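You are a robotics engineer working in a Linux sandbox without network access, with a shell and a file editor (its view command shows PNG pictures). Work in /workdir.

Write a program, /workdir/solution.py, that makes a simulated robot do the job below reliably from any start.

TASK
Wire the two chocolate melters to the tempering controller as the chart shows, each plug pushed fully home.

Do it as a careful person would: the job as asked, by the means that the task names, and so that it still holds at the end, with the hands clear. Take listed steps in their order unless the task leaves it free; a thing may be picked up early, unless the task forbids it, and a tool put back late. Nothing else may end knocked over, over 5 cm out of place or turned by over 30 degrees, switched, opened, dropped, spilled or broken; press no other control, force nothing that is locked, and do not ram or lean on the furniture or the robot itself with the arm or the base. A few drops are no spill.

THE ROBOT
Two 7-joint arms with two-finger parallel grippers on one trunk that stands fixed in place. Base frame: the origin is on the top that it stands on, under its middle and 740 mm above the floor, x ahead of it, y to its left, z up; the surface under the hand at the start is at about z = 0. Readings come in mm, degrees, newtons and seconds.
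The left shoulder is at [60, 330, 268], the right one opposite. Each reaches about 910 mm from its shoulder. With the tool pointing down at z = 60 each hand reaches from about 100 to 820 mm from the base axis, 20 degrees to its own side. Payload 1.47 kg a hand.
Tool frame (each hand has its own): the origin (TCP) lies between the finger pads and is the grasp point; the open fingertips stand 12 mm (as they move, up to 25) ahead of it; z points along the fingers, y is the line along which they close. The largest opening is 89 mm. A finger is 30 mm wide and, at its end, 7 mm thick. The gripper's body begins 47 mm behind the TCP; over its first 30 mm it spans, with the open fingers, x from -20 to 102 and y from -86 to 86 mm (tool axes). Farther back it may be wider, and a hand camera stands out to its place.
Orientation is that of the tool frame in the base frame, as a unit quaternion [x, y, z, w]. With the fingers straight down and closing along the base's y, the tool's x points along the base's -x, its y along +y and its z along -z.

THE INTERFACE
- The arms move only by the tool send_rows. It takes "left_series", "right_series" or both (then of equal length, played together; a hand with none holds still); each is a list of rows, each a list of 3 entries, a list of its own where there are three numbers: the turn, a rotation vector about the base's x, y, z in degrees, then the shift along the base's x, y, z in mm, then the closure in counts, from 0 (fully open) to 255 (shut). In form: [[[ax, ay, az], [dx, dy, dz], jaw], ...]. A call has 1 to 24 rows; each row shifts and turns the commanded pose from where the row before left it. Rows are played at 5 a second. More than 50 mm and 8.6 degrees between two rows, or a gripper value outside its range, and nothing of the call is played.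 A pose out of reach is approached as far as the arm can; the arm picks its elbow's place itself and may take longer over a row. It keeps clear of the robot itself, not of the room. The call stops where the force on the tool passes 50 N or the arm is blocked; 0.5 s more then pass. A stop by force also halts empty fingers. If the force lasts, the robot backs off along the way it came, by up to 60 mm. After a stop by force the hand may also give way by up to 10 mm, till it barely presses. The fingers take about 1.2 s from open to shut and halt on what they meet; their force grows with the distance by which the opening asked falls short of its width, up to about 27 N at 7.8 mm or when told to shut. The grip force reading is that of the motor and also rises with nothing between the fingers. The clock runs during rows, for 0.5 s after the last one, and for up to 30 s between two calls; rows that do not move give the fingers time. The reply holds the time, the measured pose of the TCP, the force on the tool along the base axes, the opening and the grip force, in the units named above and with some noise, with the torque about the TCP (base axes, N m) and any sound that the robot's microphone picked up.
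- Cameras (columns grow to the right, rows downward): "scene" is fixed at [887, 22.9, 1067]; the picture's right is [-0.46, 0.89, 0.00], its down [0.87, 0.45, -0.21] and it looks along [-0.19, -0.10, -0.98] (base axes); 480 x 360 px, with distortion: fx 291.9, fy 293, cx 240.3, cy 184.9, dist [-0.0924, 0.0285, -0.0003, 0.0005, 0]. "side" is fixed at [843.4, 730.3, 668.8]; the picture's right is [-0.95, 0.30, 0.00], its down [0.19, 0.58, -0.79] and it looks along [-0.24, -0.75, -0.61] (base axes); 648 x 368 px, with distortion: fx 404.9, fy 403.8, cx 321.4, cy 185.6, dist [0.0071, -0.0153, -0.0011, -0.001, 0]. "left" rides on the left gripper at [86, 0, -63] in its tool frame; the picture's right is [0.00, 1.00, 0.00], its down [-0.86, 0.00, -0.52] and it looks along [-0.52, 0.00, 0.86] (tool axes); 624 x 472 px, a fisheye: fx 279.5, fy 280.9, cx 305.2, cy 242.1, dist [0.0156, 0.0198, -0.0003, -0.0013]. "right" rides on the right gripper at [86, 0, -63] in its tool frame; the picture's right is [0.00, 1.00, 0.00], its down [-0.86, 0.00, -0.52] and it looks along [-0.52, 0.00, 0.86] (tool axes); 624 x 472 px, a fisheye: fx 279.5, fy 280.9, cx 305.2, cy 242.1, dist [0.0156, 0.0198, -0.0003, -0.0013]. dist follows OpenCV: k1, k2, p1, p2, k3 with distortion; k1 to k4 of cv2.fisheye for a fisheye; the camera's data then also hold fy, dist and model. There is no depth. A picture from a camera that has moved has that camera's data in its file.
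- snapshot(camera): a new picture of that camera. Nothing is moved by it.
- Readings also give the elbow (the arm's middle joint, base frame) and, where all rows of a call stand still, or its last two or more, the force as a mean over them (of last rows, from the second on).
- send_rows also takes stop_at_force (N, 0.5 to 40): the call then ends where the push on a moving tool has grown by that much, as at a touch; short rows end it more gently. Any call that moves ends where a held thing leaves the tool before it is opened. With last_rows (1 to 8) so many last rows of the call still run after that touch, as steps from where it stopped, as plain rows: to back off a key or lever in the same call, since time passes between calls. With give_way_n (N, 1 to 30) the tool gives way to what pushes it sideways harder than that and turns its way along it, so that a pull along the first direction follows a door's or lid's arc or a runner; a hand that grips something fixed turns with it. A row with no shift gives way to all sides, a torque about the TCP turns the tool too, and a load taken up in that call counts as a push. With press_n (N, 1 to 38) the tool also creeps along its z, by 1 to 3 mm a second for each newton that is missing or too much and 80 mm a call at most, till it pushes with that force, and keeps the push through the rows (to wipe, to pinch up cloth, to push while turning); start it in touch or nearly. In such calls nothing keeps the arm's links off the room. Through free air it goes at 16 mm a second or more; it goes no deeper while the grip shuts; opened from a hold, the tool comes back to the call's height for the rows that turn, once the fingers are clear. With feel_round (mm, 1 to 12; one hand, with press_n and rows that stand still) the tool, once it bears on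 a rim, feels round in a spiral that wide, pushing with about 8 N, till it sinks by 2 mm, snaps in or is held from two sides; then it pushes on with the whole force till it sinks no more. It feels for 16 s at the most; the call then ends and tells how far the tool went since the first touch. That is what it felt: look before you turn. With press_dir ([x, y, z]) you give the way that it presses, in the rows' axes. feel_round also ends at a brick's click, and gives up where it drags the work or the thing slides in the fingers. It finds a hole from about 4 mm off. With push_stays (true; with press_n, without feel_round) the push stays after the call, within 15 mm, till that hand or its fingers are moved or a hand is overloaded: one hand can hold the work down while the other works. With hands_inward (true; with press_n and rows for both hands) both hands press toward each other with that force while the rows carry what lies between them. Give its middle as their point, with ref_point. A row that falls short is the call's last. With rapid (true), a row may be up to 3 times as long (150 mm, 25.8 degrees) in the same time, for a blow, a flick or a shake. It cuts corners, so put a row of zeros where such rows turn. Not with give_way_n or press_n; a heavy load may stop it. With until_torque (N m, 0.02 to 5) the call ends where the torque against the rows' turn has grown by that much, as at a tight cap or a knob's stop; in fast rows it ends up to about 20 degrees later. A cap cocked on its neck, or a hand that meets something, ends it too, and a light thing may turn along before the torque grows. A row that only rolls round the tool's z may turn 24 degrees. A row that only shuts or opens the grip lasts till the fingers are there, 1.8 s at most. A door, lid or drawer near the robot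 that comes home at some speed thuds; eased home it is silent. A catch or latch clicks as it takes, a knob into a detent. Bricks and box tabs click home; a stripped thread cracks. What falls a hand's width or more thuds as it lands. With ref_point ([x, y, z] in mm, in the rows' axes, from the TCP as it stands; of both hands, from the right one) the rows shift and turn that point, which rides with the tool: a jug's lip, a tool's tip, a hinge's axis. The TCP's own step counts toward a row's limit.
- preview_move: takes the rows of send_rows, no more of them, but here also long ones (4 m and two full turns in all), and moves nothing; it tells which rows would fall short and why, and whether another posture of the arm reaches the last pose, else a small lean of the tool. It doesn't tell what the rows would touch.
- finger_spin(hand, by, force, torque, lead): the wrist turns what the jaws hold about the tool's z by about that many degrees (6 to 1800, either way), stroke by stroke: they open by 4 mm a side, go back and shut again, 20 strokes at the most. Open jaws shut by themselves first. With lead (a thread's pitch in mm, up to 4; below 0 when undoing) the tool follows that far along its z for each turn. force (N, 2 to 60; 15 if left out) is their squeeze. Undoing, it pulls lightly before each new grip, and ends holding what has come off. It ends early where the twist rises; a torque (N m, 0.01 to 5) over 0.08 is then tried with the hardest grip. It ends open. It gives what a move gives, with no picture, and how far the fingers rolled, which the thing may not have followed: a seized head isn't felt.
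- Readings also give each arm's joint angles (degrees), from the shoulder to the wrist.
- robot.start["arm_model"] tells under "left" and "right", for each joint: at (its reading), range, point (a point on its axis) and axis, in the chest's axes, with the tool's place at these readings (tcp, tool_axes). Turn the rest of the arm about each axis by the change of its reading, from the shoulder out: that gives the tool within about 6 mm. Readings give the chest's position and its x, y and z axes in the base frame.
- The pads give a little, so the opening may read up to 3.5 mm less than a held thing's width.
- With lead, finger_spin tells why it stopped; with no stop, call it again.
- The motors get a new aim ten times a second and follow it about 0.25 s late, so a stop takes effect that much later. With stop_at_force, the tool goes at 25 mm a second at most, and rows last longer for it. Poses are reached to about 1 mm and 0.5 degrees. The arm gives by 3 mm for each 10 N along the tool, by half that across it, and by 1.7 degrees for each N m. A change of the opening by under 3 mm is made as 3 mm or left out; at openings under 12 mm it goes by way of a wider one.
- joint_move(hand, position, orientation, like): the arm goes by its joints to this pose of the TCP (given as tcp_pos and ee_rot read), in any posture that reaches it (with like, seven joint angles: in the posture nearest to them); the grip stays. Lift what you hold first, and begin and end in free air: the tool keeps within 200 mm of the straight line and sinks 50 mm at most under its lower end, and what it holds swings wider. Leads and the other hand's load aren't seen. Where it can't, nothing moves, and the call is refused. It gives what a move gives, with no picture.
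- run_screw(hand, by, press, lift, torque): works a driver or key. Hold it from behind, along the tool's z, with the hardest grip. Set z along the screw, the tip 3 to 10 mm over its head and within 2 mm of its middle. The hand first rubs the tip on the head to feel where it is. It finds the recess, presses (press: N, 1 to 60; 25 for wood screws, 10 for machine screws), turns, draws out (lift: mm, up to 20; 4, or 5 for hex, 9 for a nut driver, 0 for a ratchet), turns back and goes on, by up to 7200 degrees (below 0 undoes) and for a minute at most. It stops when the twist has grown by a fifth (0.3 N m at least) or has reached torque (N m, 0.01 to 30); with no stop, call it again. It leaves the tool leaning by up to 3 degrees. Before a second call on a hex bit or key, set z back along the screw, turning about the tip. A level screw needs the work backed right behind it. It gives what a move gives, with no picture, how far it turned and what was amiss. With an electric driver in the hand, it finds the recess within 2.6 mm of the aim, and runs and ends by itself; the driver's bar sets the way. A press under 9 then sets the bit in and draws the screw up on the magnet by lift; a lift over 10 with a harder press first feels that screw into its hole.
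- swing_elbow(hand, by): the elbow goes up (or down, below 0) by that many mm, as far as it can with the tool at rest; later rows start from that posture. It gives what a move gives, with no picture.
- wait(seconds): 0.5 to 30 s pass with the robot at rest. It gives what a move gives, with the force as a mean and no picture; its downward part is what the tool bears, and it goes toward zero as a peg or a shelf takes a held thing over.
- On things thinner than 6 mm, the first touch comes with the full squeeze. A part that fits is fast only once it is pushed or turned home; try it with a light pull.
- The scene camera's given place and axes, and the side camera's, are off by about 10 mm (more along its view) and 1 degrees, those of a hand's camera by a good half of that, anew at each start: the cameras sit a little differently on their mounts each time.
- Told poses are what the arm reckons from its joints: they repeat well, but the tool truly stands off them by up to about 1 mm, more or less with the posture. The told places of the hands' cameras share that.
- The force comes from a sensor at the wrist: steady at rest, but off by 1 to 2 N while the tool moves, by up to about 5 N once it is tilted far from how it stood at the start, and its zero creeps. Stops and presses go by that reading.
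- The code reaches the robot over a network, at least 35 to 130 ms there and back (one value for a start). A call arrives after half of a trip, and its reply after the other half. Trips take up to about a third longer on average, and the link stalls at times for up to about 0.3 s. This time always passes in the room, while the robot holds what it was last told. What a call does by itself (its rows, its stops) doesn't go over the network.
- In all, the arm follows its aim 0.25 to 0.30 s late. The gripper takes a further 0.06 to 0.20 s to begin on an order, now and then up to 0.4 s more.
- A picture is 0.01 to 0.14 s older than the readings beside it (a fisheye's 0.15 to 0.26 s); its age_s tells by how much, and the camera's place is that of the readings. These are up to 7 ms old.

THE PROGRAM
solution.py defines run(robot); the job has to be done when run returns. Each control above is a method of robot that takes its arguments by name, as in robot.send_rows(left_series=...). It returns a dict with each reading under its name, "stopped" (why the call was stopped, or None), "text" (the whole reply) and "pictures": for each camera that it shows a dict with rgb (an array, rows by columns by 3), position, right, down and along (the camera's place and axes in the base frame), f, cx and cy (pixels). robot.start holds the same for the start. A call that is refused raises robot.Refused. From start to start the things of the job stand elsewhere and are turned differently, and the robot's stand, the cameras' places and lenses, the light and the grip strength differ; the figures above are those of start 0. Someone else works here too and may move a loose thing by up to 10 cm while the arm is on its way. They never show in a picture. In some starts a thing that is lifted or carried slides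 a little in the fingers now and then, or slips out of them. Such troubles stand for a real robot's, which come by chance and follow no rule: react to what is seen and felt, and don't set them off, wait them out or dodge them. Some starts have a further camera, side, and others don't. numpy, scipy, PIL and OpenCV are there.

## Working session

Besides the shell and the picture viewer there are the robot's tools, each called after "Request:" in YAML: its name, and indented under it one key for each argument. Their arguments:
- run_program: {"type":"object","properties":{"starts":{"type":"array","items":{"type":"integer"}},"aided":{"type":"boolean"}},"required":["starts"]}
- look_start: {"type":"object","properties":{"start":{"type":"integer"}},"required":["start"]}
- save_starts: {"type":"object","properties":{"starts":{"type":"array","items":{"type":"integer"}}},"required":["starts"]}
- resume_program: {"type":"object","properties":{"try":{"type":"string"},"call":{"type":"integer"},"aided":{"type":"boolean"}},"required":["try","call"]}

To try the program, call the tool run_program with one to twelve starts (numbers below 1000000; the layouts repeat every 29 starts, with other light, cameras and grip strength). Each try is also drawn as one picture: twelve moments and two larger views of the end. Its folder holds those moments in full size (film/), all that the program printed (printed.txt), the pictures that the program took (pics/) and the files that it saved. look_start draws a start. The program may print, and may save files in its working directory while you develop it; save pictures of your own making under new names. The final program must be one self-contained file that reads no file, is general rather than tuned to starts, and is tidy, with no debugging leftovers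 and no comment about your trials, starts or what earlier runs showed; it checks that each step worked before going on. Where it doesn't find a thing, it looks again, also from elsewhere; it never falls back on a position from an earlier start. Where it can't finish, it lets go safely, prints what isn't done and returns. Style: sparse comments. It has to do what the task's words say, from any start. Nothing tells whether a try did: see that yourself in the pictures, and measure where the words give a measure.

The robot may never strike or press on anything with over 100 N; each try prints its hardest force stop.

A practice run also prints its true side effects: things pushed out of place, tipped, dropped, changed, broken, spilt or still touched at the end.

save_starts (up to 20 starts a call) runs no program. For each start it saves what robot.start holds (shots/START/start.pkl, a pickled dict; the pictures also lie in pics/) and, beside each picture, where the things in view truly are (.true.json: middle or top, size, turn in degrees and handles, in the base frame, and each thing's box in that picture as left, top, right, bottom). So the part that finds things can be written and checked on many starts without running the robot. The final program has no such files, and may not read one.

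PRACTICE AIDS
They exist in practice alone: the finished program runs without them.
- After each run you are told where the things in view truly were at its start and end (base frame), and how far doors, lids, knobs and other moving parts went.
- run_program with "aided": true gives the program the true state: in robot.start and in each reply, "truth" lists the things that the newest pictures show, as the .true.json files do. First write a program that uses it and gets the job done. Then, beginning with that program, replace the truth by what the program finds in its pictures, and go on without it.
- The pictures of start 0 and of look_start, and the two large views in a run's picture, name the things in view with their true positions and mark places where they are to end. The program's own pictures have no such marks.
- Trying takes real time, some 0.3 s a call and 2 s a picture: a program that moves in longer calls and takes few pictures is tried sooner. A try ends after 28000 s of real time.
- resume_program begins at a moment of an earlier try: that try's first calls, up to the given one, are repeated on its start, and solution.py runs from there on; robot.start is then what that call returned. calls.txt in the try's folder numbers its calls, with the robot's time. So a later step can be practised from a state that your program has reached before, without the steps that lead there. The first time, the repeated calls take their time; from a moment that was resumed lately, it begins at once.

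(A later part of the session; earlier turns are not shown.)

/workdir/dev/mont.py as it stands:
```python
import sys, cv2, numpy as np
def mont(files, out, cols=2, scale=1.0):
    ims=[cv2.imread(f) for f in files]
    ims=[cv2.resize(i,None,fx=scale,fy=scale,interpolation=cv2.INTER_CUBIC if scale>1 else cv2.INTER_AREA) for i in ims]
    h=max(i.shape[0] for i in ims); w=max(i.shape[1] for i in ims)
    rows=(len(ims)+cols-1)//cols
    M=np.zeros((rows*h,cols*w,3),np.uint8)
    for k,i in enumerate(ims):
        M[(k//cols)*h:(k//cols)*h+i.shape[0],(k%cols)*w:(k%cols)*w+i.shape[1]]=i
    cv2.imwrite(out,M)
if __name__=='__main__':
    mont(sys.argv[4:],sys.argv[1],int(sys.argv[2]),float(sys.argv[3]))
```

Request:
run_program:
  starts: [0]
  aided: true

```text
start 0: the program ran to its end; ended at 31 s after 41 calls; force stops 0; side effects: none; picture: runs/003_start0/film.png
truly, at the start (base frame, mm): red heater lead middle [738.0, 3.0, 4.0]; red plug middle [621.0, -69.0, 8.0], turned 89.0 degrees; red plug middle [625.0, 81.0, 7.0], turned 88.0 degrees; yellow probe lead middle [738.0, 279.0, 2.0]; yellow plug middle [621.0, 204.0, 6.0], turned 90.0 degrees; yellow plug middle [621.0, 354.0, 6.0], turned 90.0 degrees; red heater lead middle [696.0, -301.0, 3.0]; red plug middle [582.0, -377.0, 8.0], turned 91.0 degrees; red plug middle [580.0, -227.0, 8.0], turned 91.0 degrees; yellow probe lead middle [693.0, 71.0, 2.0]; yellow plug middle [581.0, -11.0, 6.0], turned 94.0 degrees; yellow plug middle [571.0, 138.0, 6.0], turned 94.0 degrees; wiring chart middle [235.0, 20.0, 190.0], turned 90.0 degrees; brown melter middle [434.0, -258.0, 65.0], turned 88.0 degrees; tempering controller middle [436.0, -29.0, 52.0], turned 91.0 degrees;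 cream melter middle [420.0, 210.0, 65.0], turned 90.0 degrees
truly, at the end (base frame, mm): red heater lead middle [738.0, 3.0, 4.0]; red plug middle [621.0, -69.0, 8.0], turned 89.0 degrees; red plug middle [625.0, 81.0, 7.0], turned 88.0 degrees; yellow probe lead middle [738.0, 279.0, 2.0]; yellow plug middle [621.0, 204.0, 6.0], turned 90.0 degrees; yellow plug middle [621.0, 354.0, 6.0], turned 90.0 degrees; red heater lead middle [696.0, -301.0, 3.0]; red plug middle [582.0, -377.0, 8.0], turned 91.0 degrees; red plug middle [580.0, -227.0, 8.0], turned 91.0 degrees; yellow probe lead middle [693.0, 71.0, 2.0]; yellow plug middle [581.0, -11.0, 6.0], turned 94.0 degrees; yellow plug middle [571.0, 138.0, 6.0], turned 94.0 degrees; brown melter middle [434.0, -258.0, 65.0], turned 88.0 degrees; cream melter middle [420.0, 210.0, 65.0], turned 90.0 degrees; tempering controller middle [436.0, -29.0, 52.0], turned 91.0 degrees
456.1] [0.3, -0.1, 0.5] 29.5
snap right t None stopped None pics ['right']
snap side t None stopped None pics ['side']
PREVIEW every row is in reach ['stopped', 'text', 'every row is in reach', 'truth', 'pictures']
go t 21.2 stopped stopped in row 3 (right hand): the arm was blocked (upper arm on something outside); the commanded pose is now the measured one pics []
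    [660, -30, 70] [580.6, -29.5, 72.6] [1.0, -0.001, 0.0, -0.001] [65.9, 45.8, -46.3, 92.5, 37.6, 58.4, 7.8] [190.9, -131.1, 446.0] [-0.4, 0.2, -0.1] 29.5
snap right t None stopped None pics ['right']
PREVIEW every row is in reach ['stopped', 'text', 'every row is in reach', 'truth', 'pictures']
go t 22.2 stopped stopped in row 2 (right hand): the arm was blocked (upper arm on something outside); the commanded pose is now the measured one pics []
    [660, -69, 50] [581.6, -28.4, 72.1] [1.0, 0.0, 0.0, -0.001] [65.7, 46.0, -46.2, 92.0, 37.6, 58.5, 7.9] [192.0, -131.1, 445.0] [0.3, 0.4, 0.1] 29.5
snap right t None stopped None pics ['right']
snap left t None stopped None pics ['left']
PREVIEW every row is in reach ['stopped', 'text', 'every row is in reach', 'truth', 'pictures']
go t 24.7 stopped None pics []
    [620, -260, 300] [620.4, -259.5, 299.6] [1.0, 0.001, -0.001, -0.002] [51.3, 28.1, -59.7, 81.9, 24.3, 83.7, -8.1] [196.0, -232.0, 513.7] [0.3, 0.6, -0.2] 0.0
snap right t None stopped None pics ['right']
PREVIEW every row is in reach ['stopped', 'text', 'every row is in reach', 'truth', 'pictures']
go t 26.8 stopped None pics []
    [560, 180, 70] [559.7, 180.1, 70.0] [1.0, 0.0, -0.003, -0.001] [63.3, 33.8, -51.0, 113.7, 34.6, 49.4, -6.8] [182.1, 178.1, 493.1] [0.4, 0.0, 0.2] 30.0
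snap left t None stopped None pics ['left']
snap side t None stopped None pics ['side']
PREVIEW every row is in reach ['stopped', 'text', 'every row is in reach', 'truth', 'pictures']
go t 29.0 stopped stopped in row 3 (left hand): the arm was blocked (upper arm on something outside); the commanded pose is now the measured one pics []
    [660, 204, 50] [609.2, 191.8, 71.0] [1.0, 0.001, -0.004, 0.002] [54.4, 40.8, -48.1, 101.8, 36.9, 55.0, -9.2] [217.9, 176.0, 466.9] [0.1, 0.0, 0.0] 30.0
snap left t None stopped None pics ['left']
PREVIEW every row is in reach ['stopped', 'text', 'every row is in reach', 'truth', 'pictures']
go t 30.9 stopped None pics []
    [620, 260, 300] [620.0, 258.8, 299.8] [1.0, 0.0, -0.005, 0.002] [49.4, 27.4, -57.0, 81.2, 23.0, 84.2, -7.2] [197.9, 237.1, 514.9] [-0.1, -0.3, -0.6] 18.8
```

```bash
cd /workdir; ls runs/003_start0 runs/003_start0/*/; cat runs/003_start0/calls.txt | head -20; head -c 5000 runs/003_start0/printed.txt
```

```text
runs/003_start0:
calls.txt
film
film.png
log.pkl
pics
printed.txt
solution.py

runs/003_start0/film/:
00_0s.png
01_0s.png
02_7s.png
03_7s.png
04_15s.png
05_15s.png
06_20s.png
07_20s.png
08_27s.png
09_27s.png
10_31s.png
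11_31s.png

runs/003_start0/pics/:
000_left.json
000_left.png
000_right.json
000_right.png
000_scene.json
000_scene.png
000_side.json
000_side.png
006_right.json
006_right.png
012_left.json
012_left.png
013_side.json
013_side.png
016_right.json
016_right.png
019_right.json
019_right.png
020_side.json
020_side.png
024_right.json
024_right.png
025_side.json
025_side.png
028_right.json
028_right.png
031_right.json
031_right.png
032_left.json
032_left.png
035_right.json
035_right.png
039_left.json
039_left.png
040_side.json
040_side.png
043_left.json
043_left.png
1 0.1 s preview_move
2 2.1 s send_rows
3 2.1 s preview_move
4 7.1 s send_rows
5 7.1 s snapshot
6 7.2 s preview_move
7 9.8 s send_rows
8 9.8 s preview_move
9 14.8 s send_rows
10 14.8 s snapshot
11 14.9 s snapshot
12 15.0 s preview_move
13 16.7 s send_rows
14 16.7 s snapshot
15 16.8 s preview_move
16 18.3 s send_rows
17 18.4 s snapshot
18 18.4 s snapshot
19 18.5 s preview_move
20 20.1 s send_rows
PREVIEW every row is in reach ['stopped', 'text', 'every row is in reach', 'truth', 'pictures']
go t 2.1 stopped None pics []
    [560, -260, 330] [559.9, -260.6, 329.7] [0.0, 1.0, 0.0, -0.001] [46.2, 6.7, -41.1, 94.0, 4.5, 81.1, -175.4] [136.0, -301.1, 553.9] [0.3, -0.1, -0.3] 88.8
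time_s: 2.1
left_tcp_pos: [367.3, 135.6, 381.6]
left_ee_rot: [0.0, 1.0, 0.0, 0.0]
left_wrist_force: [-0.1, 0.0, 0.0]
left_torque: [0.0, -0.01, 0.0]
left_width: 88.8
left_grip_force: 0.0
left_joint angles: [59.8, -23.1, -21.0, 112.6, -8.1, 89.2, -139.5]
left_elbow: [41.1, 400.0, 556.9]
right_tcp_pos: [559.9, -260.6, 329.7]
right_ee_rot: [0.0, 1.0, 0.0, -0.001]
right_wrist_force: [0.3, -0.1, -0.3]
right_torque: [0.01, 0.05, 0.0]
right_width: 88.8
right_grip_force: 0.1
right_joint angles: [46.2, 6.7, -41.1, 94.0, 4.5, 81.1, -175.4]
right_elbow: [136.0, -301.1, 553.9]
right joints allow a turn about the tool's z of: [360.0, 0.0]
chest position: [0.2, 0.0, 268.0]
chest axes: [[1.0, 0.0, 0.0], [0.0, 1.0, 0.0], [0.0, 0.0, 1.0]]
PREVIEW every row is in reach ['stopped', 'text', 'every row is in reach', 'truth', 'pictures']
go t 7.1 stopped None pics []
    [620, -260, 300] [619.0, -260.1, 301.5] [1.0, 0.0, 0.0, -0.001] [52.3, 28.2, -61.0, 82.1, 24.7, 84.0, -8.3] [195.1, -230.8, 514.0] [0.2, 0.1, 0.1] 88.8
snap right t None stopped None pics ['right']
taken ['stopped', 'text', 'taken', 'truth', 'pictures']
PREVIEW every row is in reach ['stopped', 'text', 'every row is in reach', 'truth', 'pictures']
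go t 9.8 stopped None pics []
    [560, 260, 330] [559.0, 259.5, 330.0] [0.0, 1.0, 0.0, 0.0] [48.0, 6.6, -42.8, 94.2, 4.5, 80.9, -175.3] [135.0, 299.8, 555.0] [0.1, 0.0, 0.1] 88.8
PREVIEW every row is in reach ['stopped', 'text', 'every row is in reach', 'truth', 'pictures']
go t 14.8 stopped None pics []
    [620, 260, 300] [620.7, 259.6, 298.6] [1.0, 0.002, -0.001, -0.001] [51.7, 28.6, -60.4, 81.8, 24.6, 83.9, -8.0] [197.0, 230.0, 513.0] [-0.2, 0.1, 0.0] 88.8
snap left t None stopped None pics ['left']
snap side t None stopped None pics ['side']
PREVIEW every row is in reach ['stopped', 'text', 'every row is in reach', 'truth', 'pictures']
go t 16.7 stopped None pics []
    [620, -200, 120] [620.4, -200.3, 119.3] [1.0, -0.001, 0.0, -0.001] [55.5, 38.6, -52.6, 98.2, 34.6, 60.9, -8.7] [212.1, -182.9, 476.8] [-0.1, 0.0, -0.1] 88.8
snap right t None stopped None pics ['right']
PREVIEW every row is in reach ['stopped', 'text', 'every row is in reach', 'truth', 'pictures']
go t 18.3 stopped None pics []
    [570, -200, 70] [569.5, -199.8, 71.1] [1.0, -0.001, -0.002, -0.001] [61.4, 34.8, -51.9, 112.8, 36.0, 50.2, -9.9] [188.9, -180.0, 490.0] [-0.1, -0.2, 0.1] 29.5
snap right t None stopped None pics ['right']
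snap side t None stopped None pics ['side']
PREVIEW every row is in reach ['stopped', 'text', 'every row is in reach', 'truth', 'pictures']
go t 20.1 stopped None pics []
    [560, -30, 70] [560.5, -30.0, 69.3] [1.0, -0.001, -0.001, 0.001] [69.4, 43.6, -47.5, 97.5, 37.6, 56.3, 8.0] [176.1, -131.1, 456.1] [0.3, -0.1, 0.5] 29.5
snap right t None stopped None pics ['right']
snap side t None stopped None pics ['side']
PREVIEW every row is in reach ['stopped', 'text', 'every row is in reach', 'truth', 'pictures']
go t 21.2 stopped stopped in row 3 (right hand): the arm was blocked (upper arm on something outside); the commanded pose is now the measured one pics []
    [660, -30, 70] [580.6, -29.5, 72.6] [1.0, -0.001, 0.0, -0.001] [65.9, 45.8, -46.3, 92.5, 37.6, 58.4, 7.8] [190.9, -131.1, 446.0] [-0.4, 0.2, -0.1] 29.5
snap right t None stopped None pics ['right']
PREVIEW every row is in reach ['stopped', 'text', 'every row is in reach', 'truth', 'pictures']
go t 22.2 stopped stopped in row 2 (right hand): the arm was blocked (upper arm on something outside); the commanded pose is now the measured one pics []
    [660, -69, 50] [581.6, -28.4, 72.1] [1.0, 0.0, 0.0, -0.001] [65.7, 46.0, -46.2, 92.0, 37.6, 58.5, 7.9] [192.0, -131.1, 445.0] [0.3, 0.4, 0.1] 29.5
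snap right t None stopped None pics ['right']
snap left t None stopped None pics ['left']
PREVIEW every row is in reach ['stopped', 'text', 'every row is in reach', 'truth', 'pictures']
go t 24.7 stopped None pics []
    [620, -260, 300] [620.4, -259.5, 299.6] [1.0, 0.001, -0.001, -0.002] [51.3, 28.1, -59.7, 81.9, 24.3, 83.7, -8.1] [196.0, -232.0, 513.7] [0.3, 0.6, -0.2] 0.0
snap right t None stopped None pics ['right']
PREVIEW every row is in reach ['stopped', 'text', 'every row is in reach', 'truth', 'pictures']
go t 26.8 stopped None pics []
    [560, 180, 70] [559.7, 180.1, 70.0] [1.0, 0.0, -0.003, -0.001] [63.3, 33.8, -51.0, 113.7, 34.6, 49.4, -6.8] [182.1, 178.1, 493.1] [0.4, 0.0, 0.2] 30.0
snap left t None stopped None pics ['left']
snap side t None stopped None pics ['side']
PREVIEW every row is in reach ['stopped', 'text', 'every row is in reach', 'truth', 'pictures']
go t 29.0 stopped stopped in row 3 (left hand): the arm was blocked (upper arm on something outside); the commanded pose
```

View /workdir/runs/003_start0/film.png

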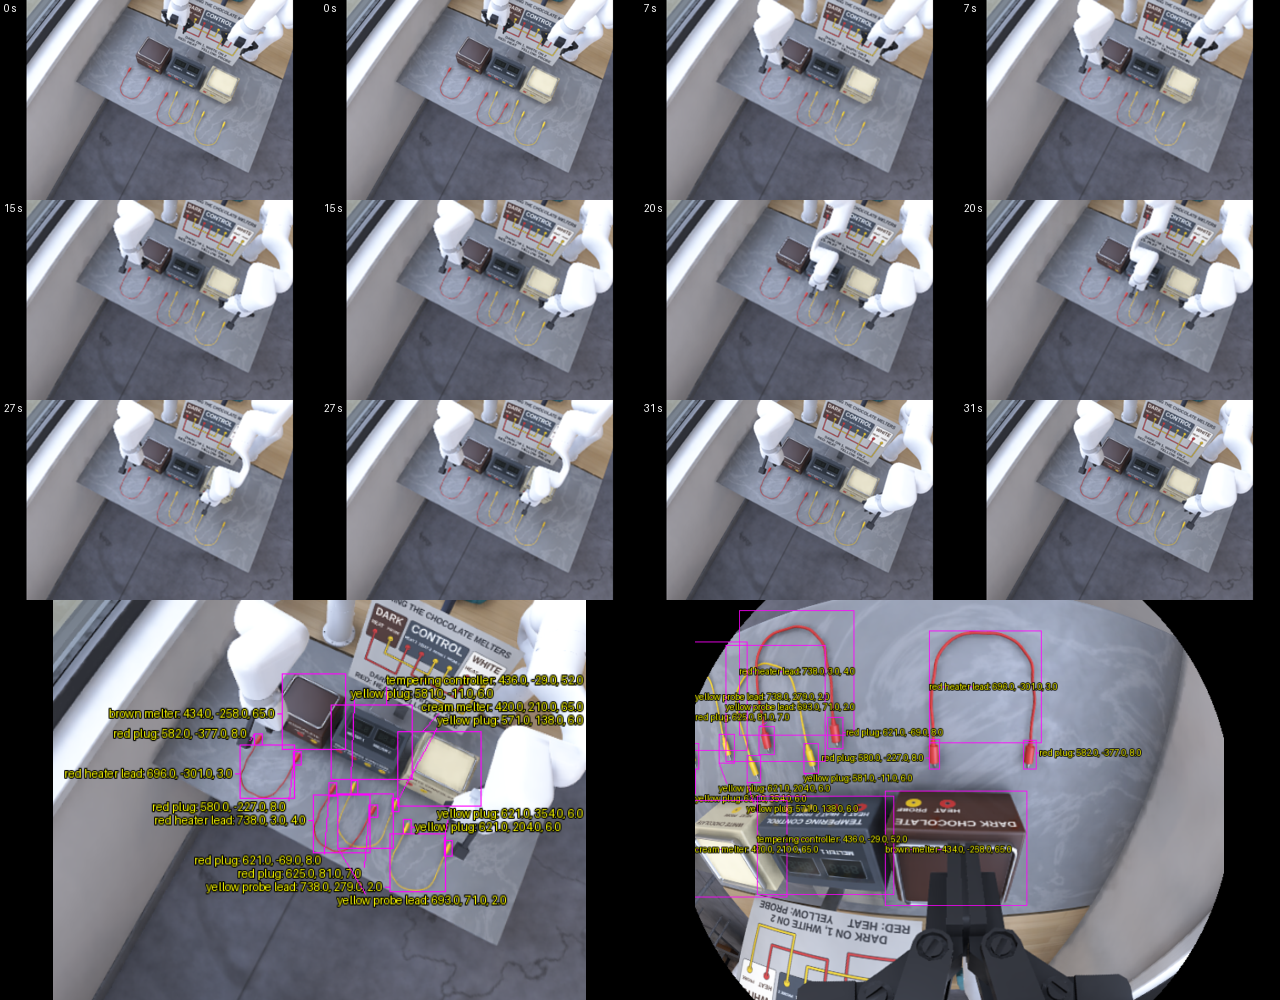

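```bash
cd /workdir; python3 dev/mont.py tmp/m.png 2 1.4 runs/003_start0/pics/{016_right,019_right,024_right,039_left,025_side,040_side}.png
```

```text
(no output)
```

View /workdir/tmp/m.png

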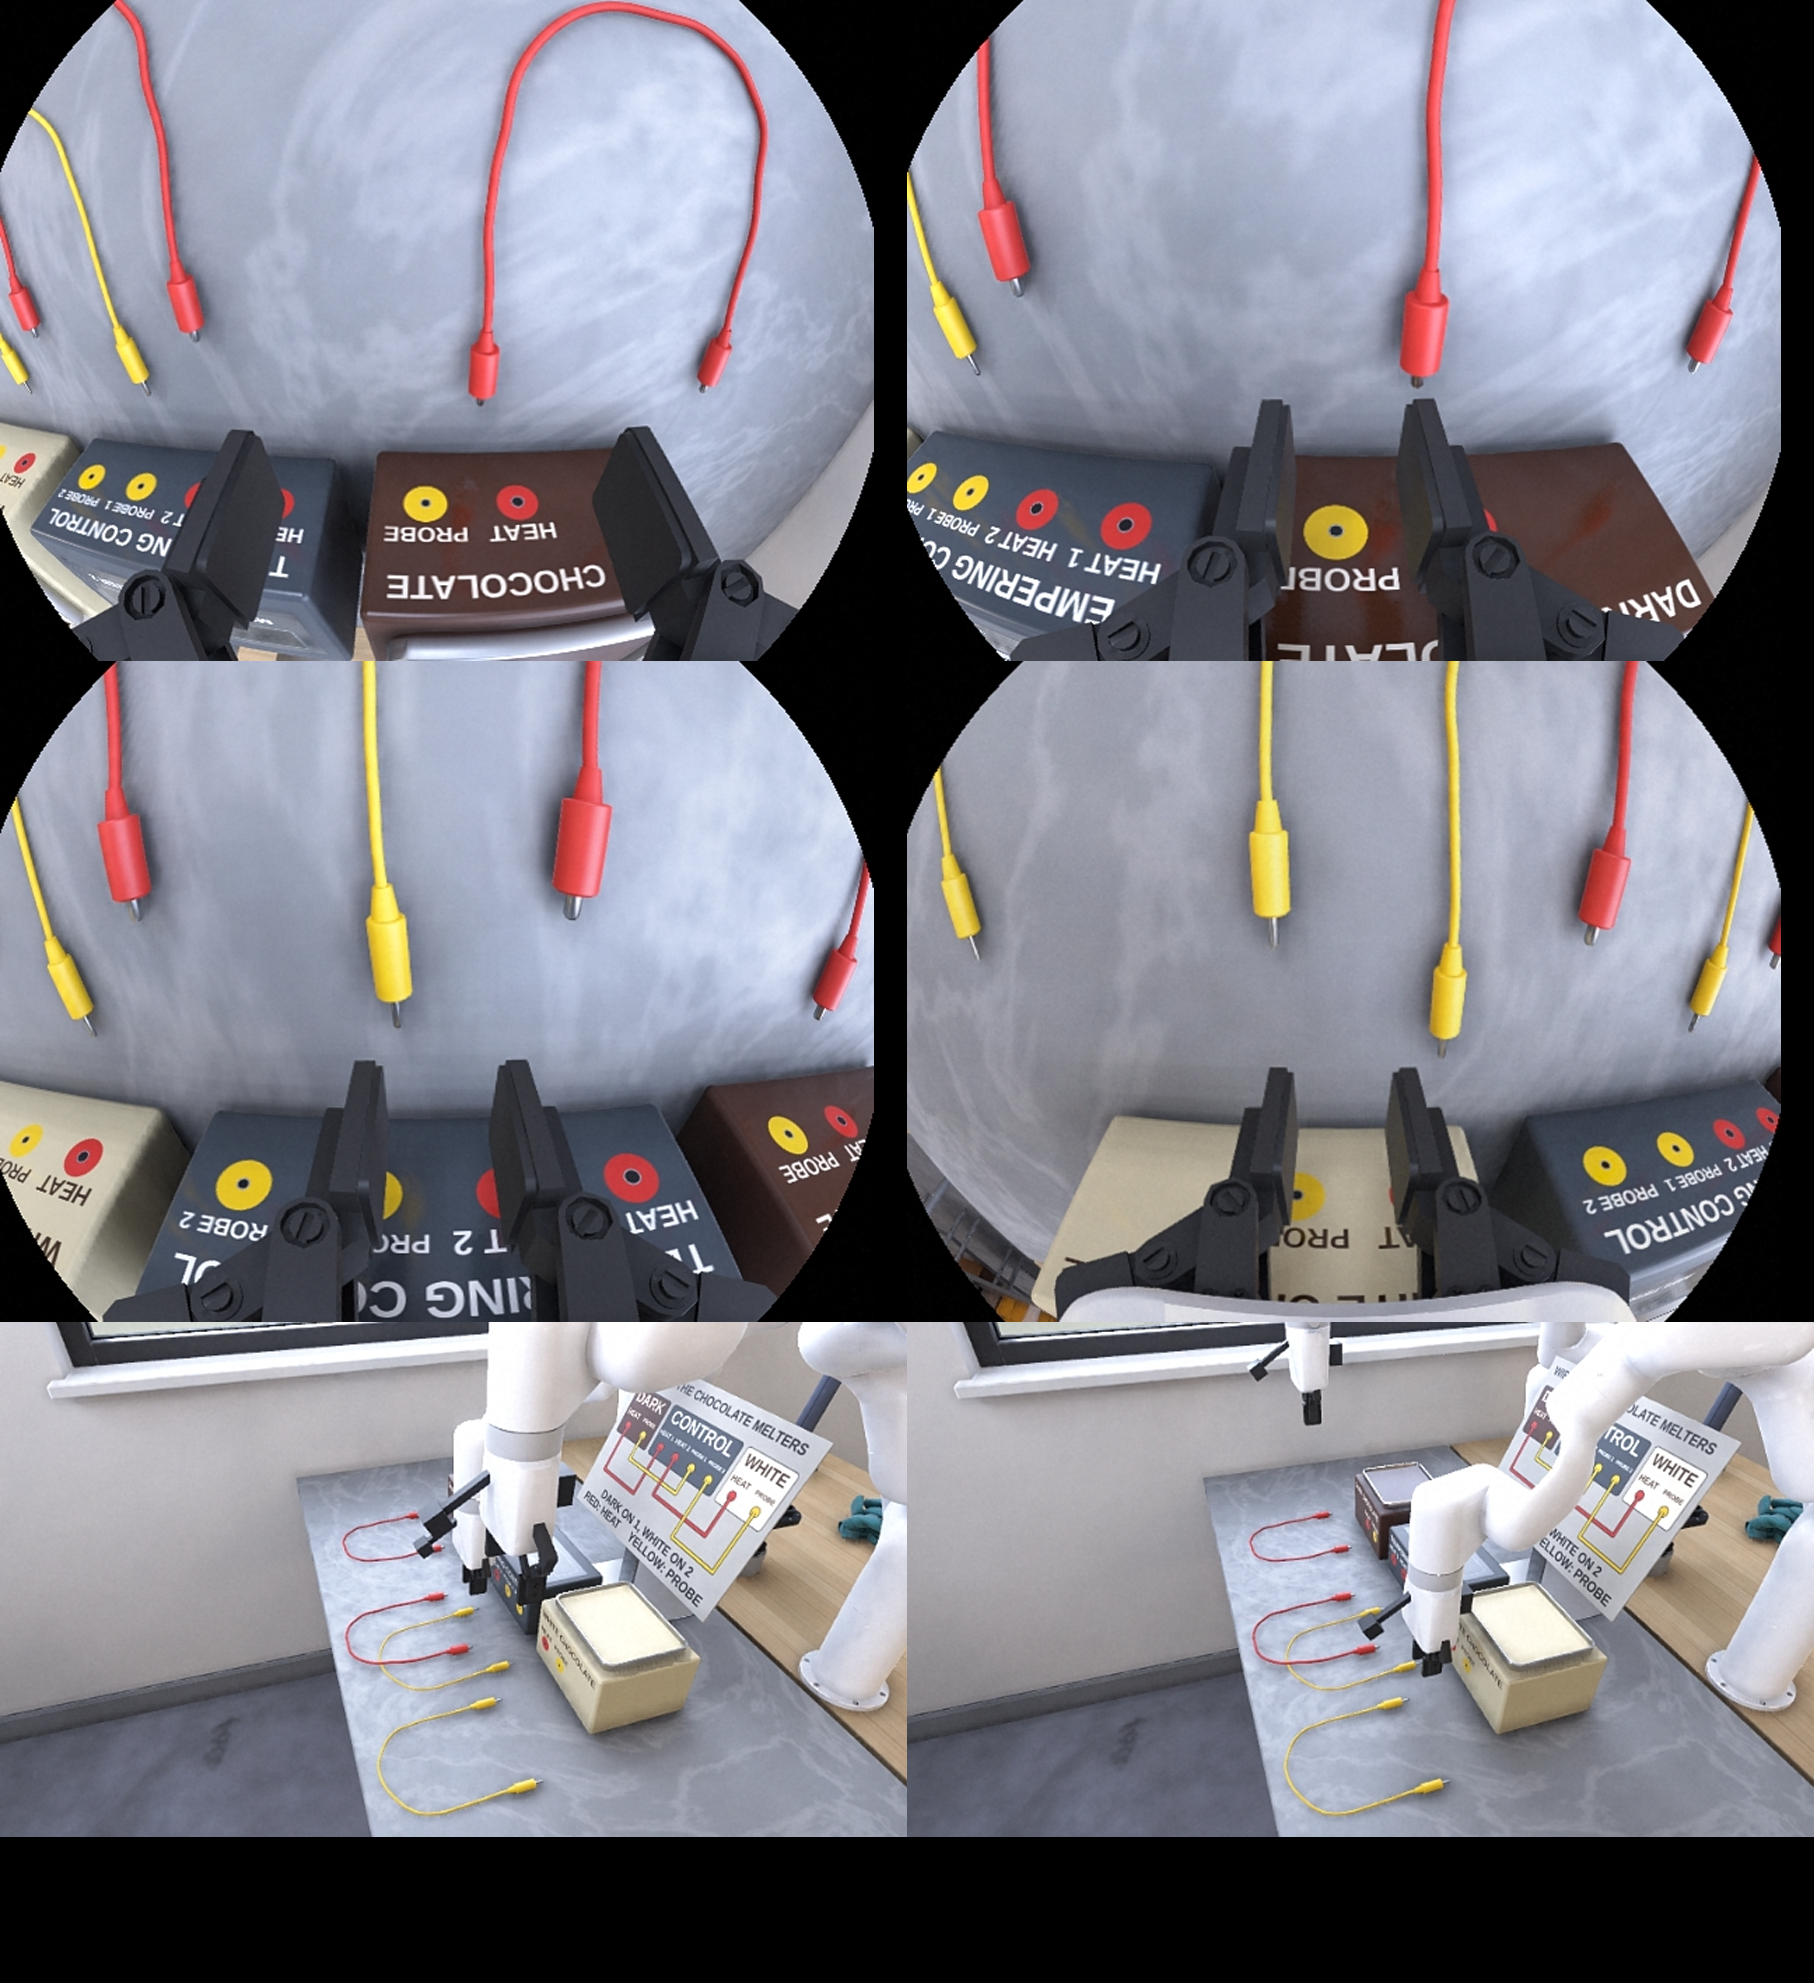

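```bash
cd /workdir; cat > dev/kin.py <<'E'
import numpy as np, pickle
from scipy.spatial.transform import Rotation as Rot
class Arm:
    def __init__(s,start,h):
        m=start['arm_model'][h]; s.q0=np.radians(m['at']); s.P=np.array(m['point'])+np.array(start['chest position']); s.A=np.array(m['axis']); s.A/=np.linalg.norm(s.A,axis=1)[:,None]
        s.tcp=np.array(m['tcp'])+np.array(start['chest position']); s.R0=np.array(m['tool_axes']).T; s.rng=np.radians(m['range'])
    def fk(s,q):
        R=np.eye(3); t=np.zeros(3); P=[];A=[]
        for i in range(7):
            p=R@s.P[i]+t; a=R@s.A[i]; P.append(p);A.append(a)
            Q=Rot.from_rotvec(a*(q[i]-s.q0[i])).as_matrix()
            R=Q@R; t=Q@(t-p)+p
        return np.array(P),np.array(A),R@s.tcp+t,R@s.R0
    def jac(s,q):
        P,A,p,R=s.fk(q)
        return np.vstack([np.cross(A,p-P).T/1000,A.T]),p,R
    def track(s,q,p1,R1,W=None,n=30):
        _,_,p0,R0=s.fk(q); rv=Rot.from_matrix(R1@R0.T).as_rotvec()
        W=np.ones(7) if W is None else W
        for k in range(1,n+1):
            pt=p0+(p1-p0)*k/n; Rt=Rot.from_rotvec(rv*k/n).as_matrix()@R0
            for _ in range(2):
                J,p,R=s.jac(q); e=np.r_[(pt-p)/1000,Rot.from_matrix(Rt@R.T).as_rotvec()]
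                q=q+W*(np.linalg.pinv(J*W)@e)
        return q
E
cat > tmp/a.py <<'E'
import sys; sys.path.insert(0,'dev')
from kin import *
np.set_printoptions(precision=1,suppress=True,linewidth=160)
st=pickle.load(open('shots/0/start.pkl','rb')); log=pickle.load(open('runs/003_start0/log.pkl','rb'))
for h in('right','left'):
    a=Arm(st,h); prev=st
    for tag,r in log:
        if tag!='go':continue
        if np.linalg.norm(np.array(r[h+'_tcp_pos'])-prev[h+'_tcp_pos'])>5:
            q=np.radians(r[h+'_joint angles']); P,A,p,R=a.fk(q)
            qp=a.track(np.radians(prev[h+'_joint angles']),p,R)
            print(h,p-r[h+'_tcp_pos'],np.degrees(q),np.degrees(qp-q), P[3]-r[h+'_elbow'])
        prev=r
for s in range(29):
    st=pickle.load(open(f'shots/{s}/start.pkl','rb')); print(s,st['left_joint angles'],st['right_joint angles'],st['left_ee_rot'],st['right_ee_rot'], st['pictures']['left']['f'],st['pictures']['left']['rgb'].shape,st['pictures']['left']['model'],st['pictures']['right']['f'])
E
python3 tmp/a.py
```

```text
right [0.  0.  0.3] [  46.2    6.7  -41.1   94.     4.5   81.1 -175.4] [ 6.8  0.9 -7.7 -0.   1.3  0.1 -1. ] [-0.1  0.3  0.5]
right [-0.   0.5 -0.2] [ 52.3  28.2 -61.   82.1  24.7  84.   -8.3] [ -25.7   -9.8   36.9    0.9  -17.    -3.8 -349.4] [-0.2  0.1  0.2]
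right [0.1 0.2 0.2] [ 55.5  38.6 -52.6  98.2  34.6  60.9  -8.7] [ 0.1  0.  -0.1 -0.   0.1  0.  -0. ] [0.1 0.5 0.3]
right [-0.1  0.3 -0.1] [ 61.4  34.8 -51.9 112.8  36.   50.2  -9.9] [ 0.6  0.4 -0.7 -0.1  0.7  0.3 -0.4] [0.3 0.4 0.1]
right [ 0.3 -0.5 -0.1] [ 69.4  43.6 -47.5  97.5  37.6  56.3   8. ] [-0.5 -0.4  0.7  0.1 -0.6 -0.3  0.3] [ 0.4  0.7 -0.4]
right [-0.4  0.1 -0.7] [ 65.9  45.8 -46.3  92.5  37.6  58.4   7.8] [ 0.2  0.2 -0.3 -0.   0.3  0.1 -0.2] [-0.   0.5  0.3]
right [ 0.4 -0.2 -0.1] [ 51.3  28.1 -59.7  81.9  24.3  83.7  -8.1] [ 0.1  0.1 -0.2 -0.   0.1  0.  -0.1] [ 0.4 -0.4  0.3]
left [0.6 0.1 0.6] [  48.     6.6  -42.8   94.2    4.5   80.9 -175.3] [ 1.4  0.2 -1.6 -0.   0.2  0.  -0.2] [-0.2  0.6 -0.4]
left [-0.  0.  0.] [ 51.7  28.6 -60.4  81.8  24.6  83.9  -8. ] [ -24.4   -9.5   35.3    0.9  -16.6   -3.7 -349.7] [ 0.   0.4 -0.1]
left [ 0.3  0.1 -0.2] [ 63.3  33.8 -51.  113.7  34.6  49.4  -6.8] [ 0.6  0.5 -0.8 -0.1  0.7  0.3 -0.5] [0.1 0.1 0. ]
left [ 0.3 -0.4 -0.4] [ 54.4  40.8 -48.1 101.8  36.9  55.   -9.2] [-0.2 -0.2  0.3  0.  -0.3 -0.1  0.2] [ 0.9 -0.5  0. ]
left [ 0.1 -0.2  0.3] [ 49.4  27.4 -57.   81.2  23.   84.2  -7.2] [ 0.9  0.7 -1.6 -0.1  1.   0.3 -0.6] [-0.  -0.1  0.1]
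0 [59.8, -23.0, -21.0, 112.5, -8.1, 89.2, -139.5] [60.0, -30.0, -23.3, 126.2, -11.5, 82.0, -138.9] [0.0, 1.0, 0.0, 0.0] [0.0, 1.0, -0.001, -0.001] 279.5 (472, 624, 3) fisheye 279.5
1 [49.7, -18.0, -12.1, 115.7, -3.7, 81.9, -141.3] [78.5, -34.7, -45.5, 122.2, -24.2, 84.2, -138.8] [-0.001, 1.0, 0.0, 0.0] [0.0, 1.0, -0.001, 0.001] 279.5 (472, 624, 3) fisheye 279.5
2 [44.6, -23.8, -10.3, 118.6, -4.2, 84.8, -144.4] [61.5, -28.7, -24.0, 124.3, -11.3, 82.4, -138.3] [0.0, 1.0, 0.0, 0.0] [0.0, 1.0, 0.0, 0.0] 279.5 (472, 624, 3) fisheye 279.5
3 [36.1, -11.7, 2.5, 112.5, 0.5, 79.1, -141.5] [64.3, -31.2, -38.3, 129.3, -19.2, 76.8, -145.3] [0.0, 1.0, 0.0, 0.0] [-0.001, 1.0, 0.0, 0.0] 279.5 (472, 624, 3) fisheye 279.5
4 [76.1, -37.1, -45.7, 127.9, -26.0, 81.0, -138.7] [39.1, -11.9, -0.7, 103.3, -0.3, 88.5, -141.7] [-0.001, 1.0, 0.0, 0.0] [-0.001, 1.0, -0.001, 0.001] 279.5 (472, 624, 3) fisheye 279.5
5 [53.0, -28.4, -17.6, 121.8, -8.3, 85.5, -142.0] [56.4, -24.3, -18.8, 115.4, -7.7, 87.6, -140.6] [0.0, 1.0, 0.001, 0.0] [0.0, 1.0, 0.0, 0.001] 279.5 (472, 624, 3) fisheye 279.5
6 [38.4, -19.7, -15.7, 126.1, -5.6, 72.9, -154.9] [60.2, -22.7, -21.1, 112.1, -8.0, 89.2, -139.4] [0.001, 1.0, 0.001, 0.001] [-0.001, 1.0, 0.0, 0.001] 279.5 (472, 624, 3) fisheye 279.5
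7 [60.9, -26.4, -22.5, 116.7, -9.8, 88.0, -139.0] [64.9, -27.2, -25.0, 112.9, -11.0, 92.0, -138.0] [0.0, 1.0, 0.0, 0.0] [0.0, 1.0, 0.0, -0.001] 279.5 (472, 624, 3) fisheye 279.5
8 [39.6, -17.9, -3.9, 123.3, -1.3, 74.5, -143.7] [76.5, -38.8, -43.2, 122.1, -25.4, 88.4, -138.9] [-0.001, 1.0, 0.0, 0.001] [0.0, 1.0, 0.0, 0.0] 279.5 (472, 624, 3) fisheye 279.5
9 [66.8, -38.3, -35.6, 117.0, -21.3, 95.4, -144.6] [39.2, -12.7, -0.8, 112.9, -0.2, 79.8, -141.6] [0.0, 1.0, 0.0, 0.0] [0.0, 1.0, 0.0, 0.0] 279.5 (472, 624, 3) fisheye 279.5
10 [62.9, -26.5, -24.0, 118.4, -10.4, 86.0, -138.2] [55.7, -18.8, -17.0, 111.9, -5.4, 86.1, -140.1] [0.0, 1.0, -0.001, 0.0] [0.0, 1.0, 0.0, 0.0] 279.5 (472, 624, 3) fisheye 279.5
11 [51.0, -19.9, -14.0, 121.8, -4.8, 77.6, -141.2] [63.6, -35.4, -24.7, 119.5, -14.1, 93.3, -137.8] [0.0, 1.0, 0.0, 0.0] [0.0, 1.0, -0.001, 0.0] 279.5 (472, 624, 3) fisheye 279.5
12 [60.6, -30.3, -22.6, 116.6, -11.1, 91.8, -139.4] [78.9, -34.6, -46.4, 123.4, -24.3, 82.8, -138.5] [-0.001, 1.0, 0.0, -0.001] [0.001, 1.0, 0.001, -0.001] 279.5 (472, 624, 3) fisheye 279.5
13 [38.6, -18.6, -15.4, 124.8, -5.1, 73.2, -154.5] [82.3, -25.3, -49.4, 120.8, -19.5, 77.1, -139.8] [0.0, 1.0, 0.0, 0.0] [-0.001, 1.0, -0.001, 0.0] 279.5 (472, 624, 3) fisheye 279.5
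14 [72.3, -26.9, -47.4, 122.4, -19.9, 77.3, -147.2] [61.0, -24.6, -22.6, 121.1, -9.4, 81.9, -138.6] [0.0, 1.0, 0.0, 0.0] [-0.001, 1.0, 0.0, 0.001] 279.5 (472, 624, 3) fisheye 279.5
15 [62.2, -29.9, -23.8, 118.8, -11.6, 89.0, -138.5] [46.6, -16.9, -9.2, 110.1, -2.7, 86.6, -142.1] [0.0, 1.0, 0.0, 0.0] [0.0, 1.0, 0.0, 0.0] 279.5 (472, 624, 3) fisheye 279.5
16 [38.6, -17.8, -2.9, 117.4, -0.9, 80.4, -144.0] [61.1, -26.2, -23.2, 123.3, -10.2, 81.1, -138.4] [-0.001, 1.0, 0.0, 0.0] [-0.001, 1.0, 0.0, 0.001] 279.5 (472, 624, 3) fisheye 279.5
17 [61.8, -31.5, -24.6, 125.4, -12.6, 83.9, -138.0] [63.0, -31.3, -24.8, 122.1, -12.6, 86.9, -137.9] [-0.001, 1.0, 0.0, 0.0] [0.0, 1.0, 0.0, 0.0] 279.5 (472, 624, 3) fisheye 279.5
18 [61.5, -27.2, -23.8, 124.8, -10.9, 80.5, -138.3] [63.6, -36.0, -24.5, 118.1, -14.2, 95.1, -138.0] [0.001, 1.0, 0.001, 0.001] [-0.001, 1.0, 0.0, 0.0] 279.5 (472, 624, 3) fisheye 279.5
19 [49.1, -16.8, -11.2, 110.7, -3.2, 85.9, -141.3] [79.3, -34.1, -46.7, 123.6, -24.2, 82.0, -138.5] [0.0, 1.0, 0.0, 0.0] [0.0, 1.0, 0.001, 0.0] 279.5 (472, 624, 3) fisheye 279.5
20 [-36.0, -15.4, -4.4, 116.5, -1.0, 78.9, 140.1] [61.0, -28.2, -22.6, 115.4, -10.6, 91.0, -139.3] [-0.001, 1.0, -0.002, 0.0] [0.0, 1.0, -0.001, 0.0] 279.5 (472, 624, 3) fisheye 279.5
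21 [38.7, -14.0, -1.1, 111.6, -0.3, 82.3, -142.4] [-46.6, -15.3, -2.1, 119.0, -0.6, 76.3, 131.5] [0.0, 1.0, 0.0, 0.0] [0.0, 1.0, 0.0, 0.0] 279.5 (472, 624, 3) fisheye 279.5
22 [67.6, -38.6, -41.4, 121.4, -24.3, 89.6, -146.7] [42.5, -13.3, -4.0, 112.0, -0.9, 81.3, -141.3] [-0.001, 1.0, -0.001, 0.0] [0.0, 1.0, 0.0, 0.0] 279.5 (472, 624, 3) fisheye 279.5
23 [61.1, -23.8, -22.6, 119.7, -9.0, 82.6, -138.5] [78.9, -33.6, -47.7, 126.3, -24.7, 79.0, -138.4] [0.0, 1.0, 0.0, 0.0] [0.002, 1.0, -0.001, -0.001] 279.5 (472, 624, 3) fisheye 279.5
24 [50.2, -18.8, -13.2, 123.4, -4.3, 74.8, -141.2] [82.3, -24.8, -49.5, 120.6, -19.2, 76.9, -140.0] [-0.001, 1.0, -0.002, 0.0] [-0.001, 1.0, -0.001, 0.0] 279.5 (472, 624, 3) fisheye 279.5
25 [84.4, -32.7, -51.2, 124.8, -25.6, 78.3, -136.3] [48.2, -16.5, -10.7, 123.4, -3.2, 72.9, -141.1] [-0.001, 1.0, 0.001, 0.001] [-0.001, 1.0, 0.0, 0.0] 279.5 (472, 624, 3) fisheye 279.5
26 [38.0, -15.7, -1.6, 110.3, -0.5, 85.3, -143.5] [63.1, -39.7, -24.6, 121.9, -15.4, 95.1, -137.7] [0.0, 1.0, 0.0, 0.0] [-0.001, 1.0, 0.0, 0.0] 279.5 (472, 624, 3) fisheye 279.5
27 [61.3, -31.8, -23.7, 122.0, -12.3, 87.6, -138.6] [63.2, -24.1, -23.3, 111.7, -9.4, 90.7, -138.6] [-0.001, 1.0, 0.0, 0.001] [-0.002, 1.0, -0.001, 0.001] 279.5 (472, 624, 3) fisheye 279.5
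28 [39.9, -13.3, -13.7, 118.6, -3.2, 74.3, -152.5] [63.2, -32.0, -24.6, 119.6, -12.9, 90.3, -138.0] [0.0, 1.0, 0.0, 0.0] [0.0, 1.0, -0.002, -0.001] 279.5 (472, 624, 3) fisheye 279.5
```

```bash
cd /workdir; cat > dev/cam.py <<'E'
import numpy as np, cv2
def project(pic,X,pos=None,R=None):
    R=np.array([pic['right'],pic['down'],pic['along']]) if R is None else R
    pos=pic['position'] if pos is None else pos
    c=(np.asarray(X,float)-pos)@R.T; d=pic['dist']
    if pic['model']=='fisheye':
        r=np.hypot(c[...,0],c[...,1])+1e-9; th=np.arctan2(r,c[...,2]); t2=th*th
        k=th*(1+t2*(d[0]+t2*(d[1]+t2*(d[2]+t2*d[3]))))/r
        x,y=c[...,0]*k,c[...,1]*k
    else:
        a,b=c[...,0]/c[...,2],c[...,1]/c[...,2]; r2=a*a+b*b; k=1+d[0]*r2+d[1]*r2*r2+d[4]*r2**3
        x=a*k+2*d[2]*a*b+d[3]*(r2+2*a*a); y=b*k+d[2]*(r2+2*b*b)+2*d[3]*a*b
    return np.stack([pic['f']*x+pic['cx'],pic['fy']*y+pic['cy']],-1)
def rays(pic,uv,R=None):
    R=np.array([pic['right'],pic['down'],pic['along']]) if R is None else R
    uv=np.asarray(uv,float); x=(uv[...,0]-pic['cx'])/pic['f']; y=(uv[...,1]-pic['cy'])/pic['fy']; d=pic['dist']
    if pic['model']=='fisheye':
        rd=np.hypot(x,y)+1e-9; th=rd.copy()
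        for _ in range(12):
            t2=th*th; th=rd/(1+t2*(d[0]+t2*(d[1]+t2*(d[2]+t2*d[3]))))
        c=np.stack([x/rd*np.sin(th),y/rd*np.sin(th),np.cos(th)],-1)
    else:
        K=np.array([[pic['f'],0,pic['cx']],[0,pic['fy'],pic['cy']],[0,0,1]])
        n=cv2.undistortPoints(uv.reshape(-1,1,2),K,np.array(d)).reshape(uv.shape)
        c=np.concatenate([n,np.ones(n.shape[:-1]+(1,))],-1); c/=np.linalg.norm(c,axis=-1,keepdims=True)
    return c@R
def warp(pic,o,ex,ey,w,h,res,pos=None,R=None):
    u,v=np.meshgrid(np.arange(w)*res,np.arange(h)*res)
    X=np.asarray(o,float)+u[...,None]*np.asarray(ex,float)+v[...,None]*np.asarray(ey,float)
    m=project(pic,X,pos,R).astype(np.float32)
    return cv2.remap(pic['rgb'],m[...,0],m[...,1],cv2.INTER_CUBIC)
E
cat > tmp/a.py <<'E'
import sys; sys.path.insert(0,'dev')
from kin import *; from cam import *
from scipy.optimize import least_squares
from scipy import ndimage as ndi
np.set_printoptions(precision=1,suppress=True,linewidth=160)
log=pickle.load(open('runs/003_start0/log.pkl','rb'))
print(log[2][1]['truth'] if 'truth' in log[2][1] else None) if 0 else None
def discs(pic):
    rgb=pic['rgb'].astype(np.float32); R,G,B=rgb[...,0],rgb[...,1],rgb[...,2]
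    out=[]
    for col,m in (('r',(R>1.8*G)&(R>140)),('y',(R>1.6*B)&(G>1.5*B)&(R>140))):
        f=ndi.binary_fill_holes(m); lab,n=ndi.label(f&~m)
        for i in range(1,n+1):
            yy,xx=np.nonzero(lab==i)
            if 8<len(yy)<600: out.append((col,xx.mean(),yy.mean(),len(yy)))
    return out
for tag,r in log:
    if tag in('snap right','snap left'):
        pic=list(r['pictures'].values())[0]; print(tag,pic['position'])
        for c,u,v,n in discs(pic):
            d=rays(pic,[u,v]); 
            print('    ',c,round(u,1),round(v,1),n,'z=40:',pic['position']+d*(40-pic['position'][2])/d[2])
E
python3 tmp/a.py
```

```text
snap right [ 705.9 -260.3  363.9]
     r 298.2 238.0 10 z=40: [ 516.4 -249.3   40. ]
snap left [706.8 260.  361.6]
     r 386.5 256.0 12 z=40: [488.4 143.9  40. ]
snap right [ 707.2 -200.2  181.9]
     r 369.2 357.9 64 z=40: [ 503.9 -255.3   40. ]
     y 100.2 346.9 10 z=40: [491.8  18.4  40. ]
     y 303.6 358.9 25 z=40: [ 505.1 -198.1   40. ]
snap right [ 656.5 -200.   133. ]
     r 377.8 229.4 67 z=40: [ 605.6 -227.7   40. ]
     r 92.0 362.9 67 z=40: [488.7 -31.2  40. ]
     r 155.7 374.7 98 z=40: [490.4 -93.5  40. ]
     y 9.5 340.5 10 z=40: [485.9  94.4  40. ]
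     y 44.7 350.9 15 z=40: [487.5  31.3  40. ]
     y 306.0 378.8 82 z=40: [ 501.1 -200.    40. ]
snap right [647.1 -29.6 131.3]
     r 600.7 327.9 33 z=40: [ 503.5 -289.2   40. ]
     r 58.8 353.6 59 z=40: [484.5 174.1  40. ]
     r 451.1 368.0 118 z=40: [ 494.6 -125.8   40. ]
     y 562.8 337.4 20 z=40: [ 505.  -229.9   40. ]
     y 17.8 341.5 13 z=40: [484.1 237.7  40. ]
     y 173.2 372.9 56 z=40: [490.7  58.2  40. ]
snap right [667.1 -29.  134. ]
     r 581.6 344.5 36 z=40: [ 501.8 -280.2   40. ]
     r 75.1 368.6 54 z=40: [480.8 173.4  40. ]
     y 542.0 355.0 19 z=40: [ 502.9 -222.2   40. ]
     y 34.7 356.7 12 z=40: [480.2 234.9  40. ]
     y 183.2 387.5 45 z=40: [486.9  60.2  40. ]
snap right [668.5 -28.4 134.1]
     r 583.3 345.6 34 z=40: [ 500.3 -285.5   40. ]
     r 75.6 370.2 55 z=40: [479.5 175.2  40. ]
     y 544.1 356.1 18 z=40: [ 501.7 -226.2   40. ]
     y 34.7 357.7 12 z=40: [479.5 237.4  40. ]
     y 185.2 389.1 46 z=40: [486.4  59.8  40. ]
snap left [706.7 259.6 361.6]
     r 386.8 255.9 12 z=40: [488.1 143.5  40. ]
snap right [ 707.5 -259.5  362. ]
     r 297.2 239.1 12 z=40: [ 517.2 -247.7   40. ]
     r 194.1 243.8 9 z=40: [ 509.3 -100.1   40. ]
snap left [646.  179.8 132. ]
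     r 616.3 327.4 15 z=40: [ 493.6 -121.1   40. ]
     r 587.1 336.8 30 z=40: [493.1 -66.7  40. ]
     y 263.0 129.5 11 z=40: [632.3 193.8  40. ]
     y 548.8 347.6 16 z=40: [492.6 -12.3  40. ]
     y 498.5 359.6 27 z=40: [491.7  41.8  40. ]
snap left [696.  191.8 133.1]
     r 591.6 357.5 13 z=40: [ 490.7 -121.3   40. ]
     r 562.4 368.1 20 z=40: [489.8 -67.3  40. ]
     y 525.6 379.6 13 z=40: [489.1 -12.9  40. ]
     y 480.0 391.5 18 z=40: [488.   41.1  40. ]
     y 298.1 412.7 35 z=40: [484.2 196.8  40. ]
```

```bash
cd /workdir; cat > tmp/a.py <<'E'
import sys; sys.path.insert(0,'dev')
from kin import *; from cam import *
from scipy.optimize import least_squares
from scipy import ndimage as ndi
np.set_printoptions(precision=1,suppress=True,linewidth=160)
log=pickle.load(open('runs/003_start0/log.pkl','rb'))
def discs(pic):
    rgb=pic['rgb'].astype(np.float32); R,G,B=rgb[...,0],rgb[...,1],rgb[...,2]
    out=[]
    for col,m in (('r',(R>1.8*G)&(R>140)),('y',(R>1.6*B)&(G>1.5*B)&(R>140))):
        f=ndi.binary_fill_holes(m); lab,n=ndi.label(f&~m)
        for i in range(1,n+1):
            yy,xx=np.nonzero(lab==i)
            if 8<len(yy)<600: out.append((col,xx.mean(),yy.mean(),len(yy)))
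    return out
S0=np.array([[514,-255,47],[515,-200,47],[507,-110,47],[506,-56,47],[505,-2,47],[504,52,47],[500,150,47],[500,205,47.]]); cols='ryrryyry'
for hand in('right','left'):
  obs=[]
  for tag,r in log:
    if tag=='snap '+hand:
        pic=r['pictures'][hand]; P=project(pic,S0)
        for c,u,v,n in discs(pic):
            d=np.linalg.norm(P-[u,v],axis=1)+1e3*np.array([k!=c for k in cols]); i=d.argmin()
            if d[i]<25: obs.append((pic,i,u,v))
  def res(x):
    S=x[:24].reshape(8,3); Q=Rot.from_rotvec(x[24:27]/100).as_matrix()
    return np.r_[np.concatenate([project(p,S[i],R=Q@np.array([p['right'],p['down'],p['along']]))-[u,v] for p,i,u,v in obs]),(x[:24]-S0.ravel())*0.003]
  o=least_squares(res,np.r_[S0.ravel(),0,0,0],loss='soft_l1'); print(hand,o.x[:24].reshape(8,3),np.degrees(o.x[24:]/100),np.sqrt(np.mean(o.fun**2)),np.bincount([i for _,i,_,_ in obs]))
# chart
st=pickle.load(open('shots/17/start.pkl','rb'))
ims=[]
import json
for s,c in((17,'scene'),(19,'scene'),(0,'left'),(0,'side')):
    st=pickle.load(open(f'shots/{s}/start.pkl','rb')); t=[x for x in json.load(open(f'shots/{s}/pics/000_scene.true.json'))['things'] if 'chart' in x['name']][0]
    a=np.radians(t['yaw']); ey=np.array([np.cos(a),np.sin(a),0]); n=np.array([np.sin(a),-np.cos(a),0]); tl=np.radians(25)
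    dn=n*np.sin(tl)-np.array([0,0,np.cos(tl)]); top=np.array([t['centre'][0],t['centre'][1],379])-n*68
    ims.append(warp(st['pictures'][c],top-ey*240-dn*30,ey,dn,480,380,1.0))
cv2.imwrite('tmp/m.png',np.vstack([np.hstack(ims[:2]),np.hstack(ims[2:])])[...,::-1])
E
python3 tmp/a.py
```

```text
right [[ 525.2 -254.    55.2]
 [ 526.3 -202.3   55. ]
 [ 517.7 -114.2   54.6]
 [ 506.9  -53.9   49.2]
 [ 512.6   -8.7   52.7]
 [ 510.2   44.9   51.6]
 [ 510.8  136.2   54.1]
 [ 515.4  180.    56.3]] [ 0.  -1.   0.2] 0.6220074926246164 [6 5 3 1 2 4 3 3]
left [[ 514.  -255.    47. ]
 [ 515.  -200.    47. ]
 [ 502.8 -100.1   38.7]
 [ 502.8  -48.3   40.6]
 [ 503.1    3.6   42.5]
 [ 502.6   54.3   44.2]
 [ 488.7  153.7   42.3]
 [ 499.1  198.6   48.5]] [0.4 1.3 0.9] 0.03136540562058839 [0 0 2 2 2 2 2 1]
```

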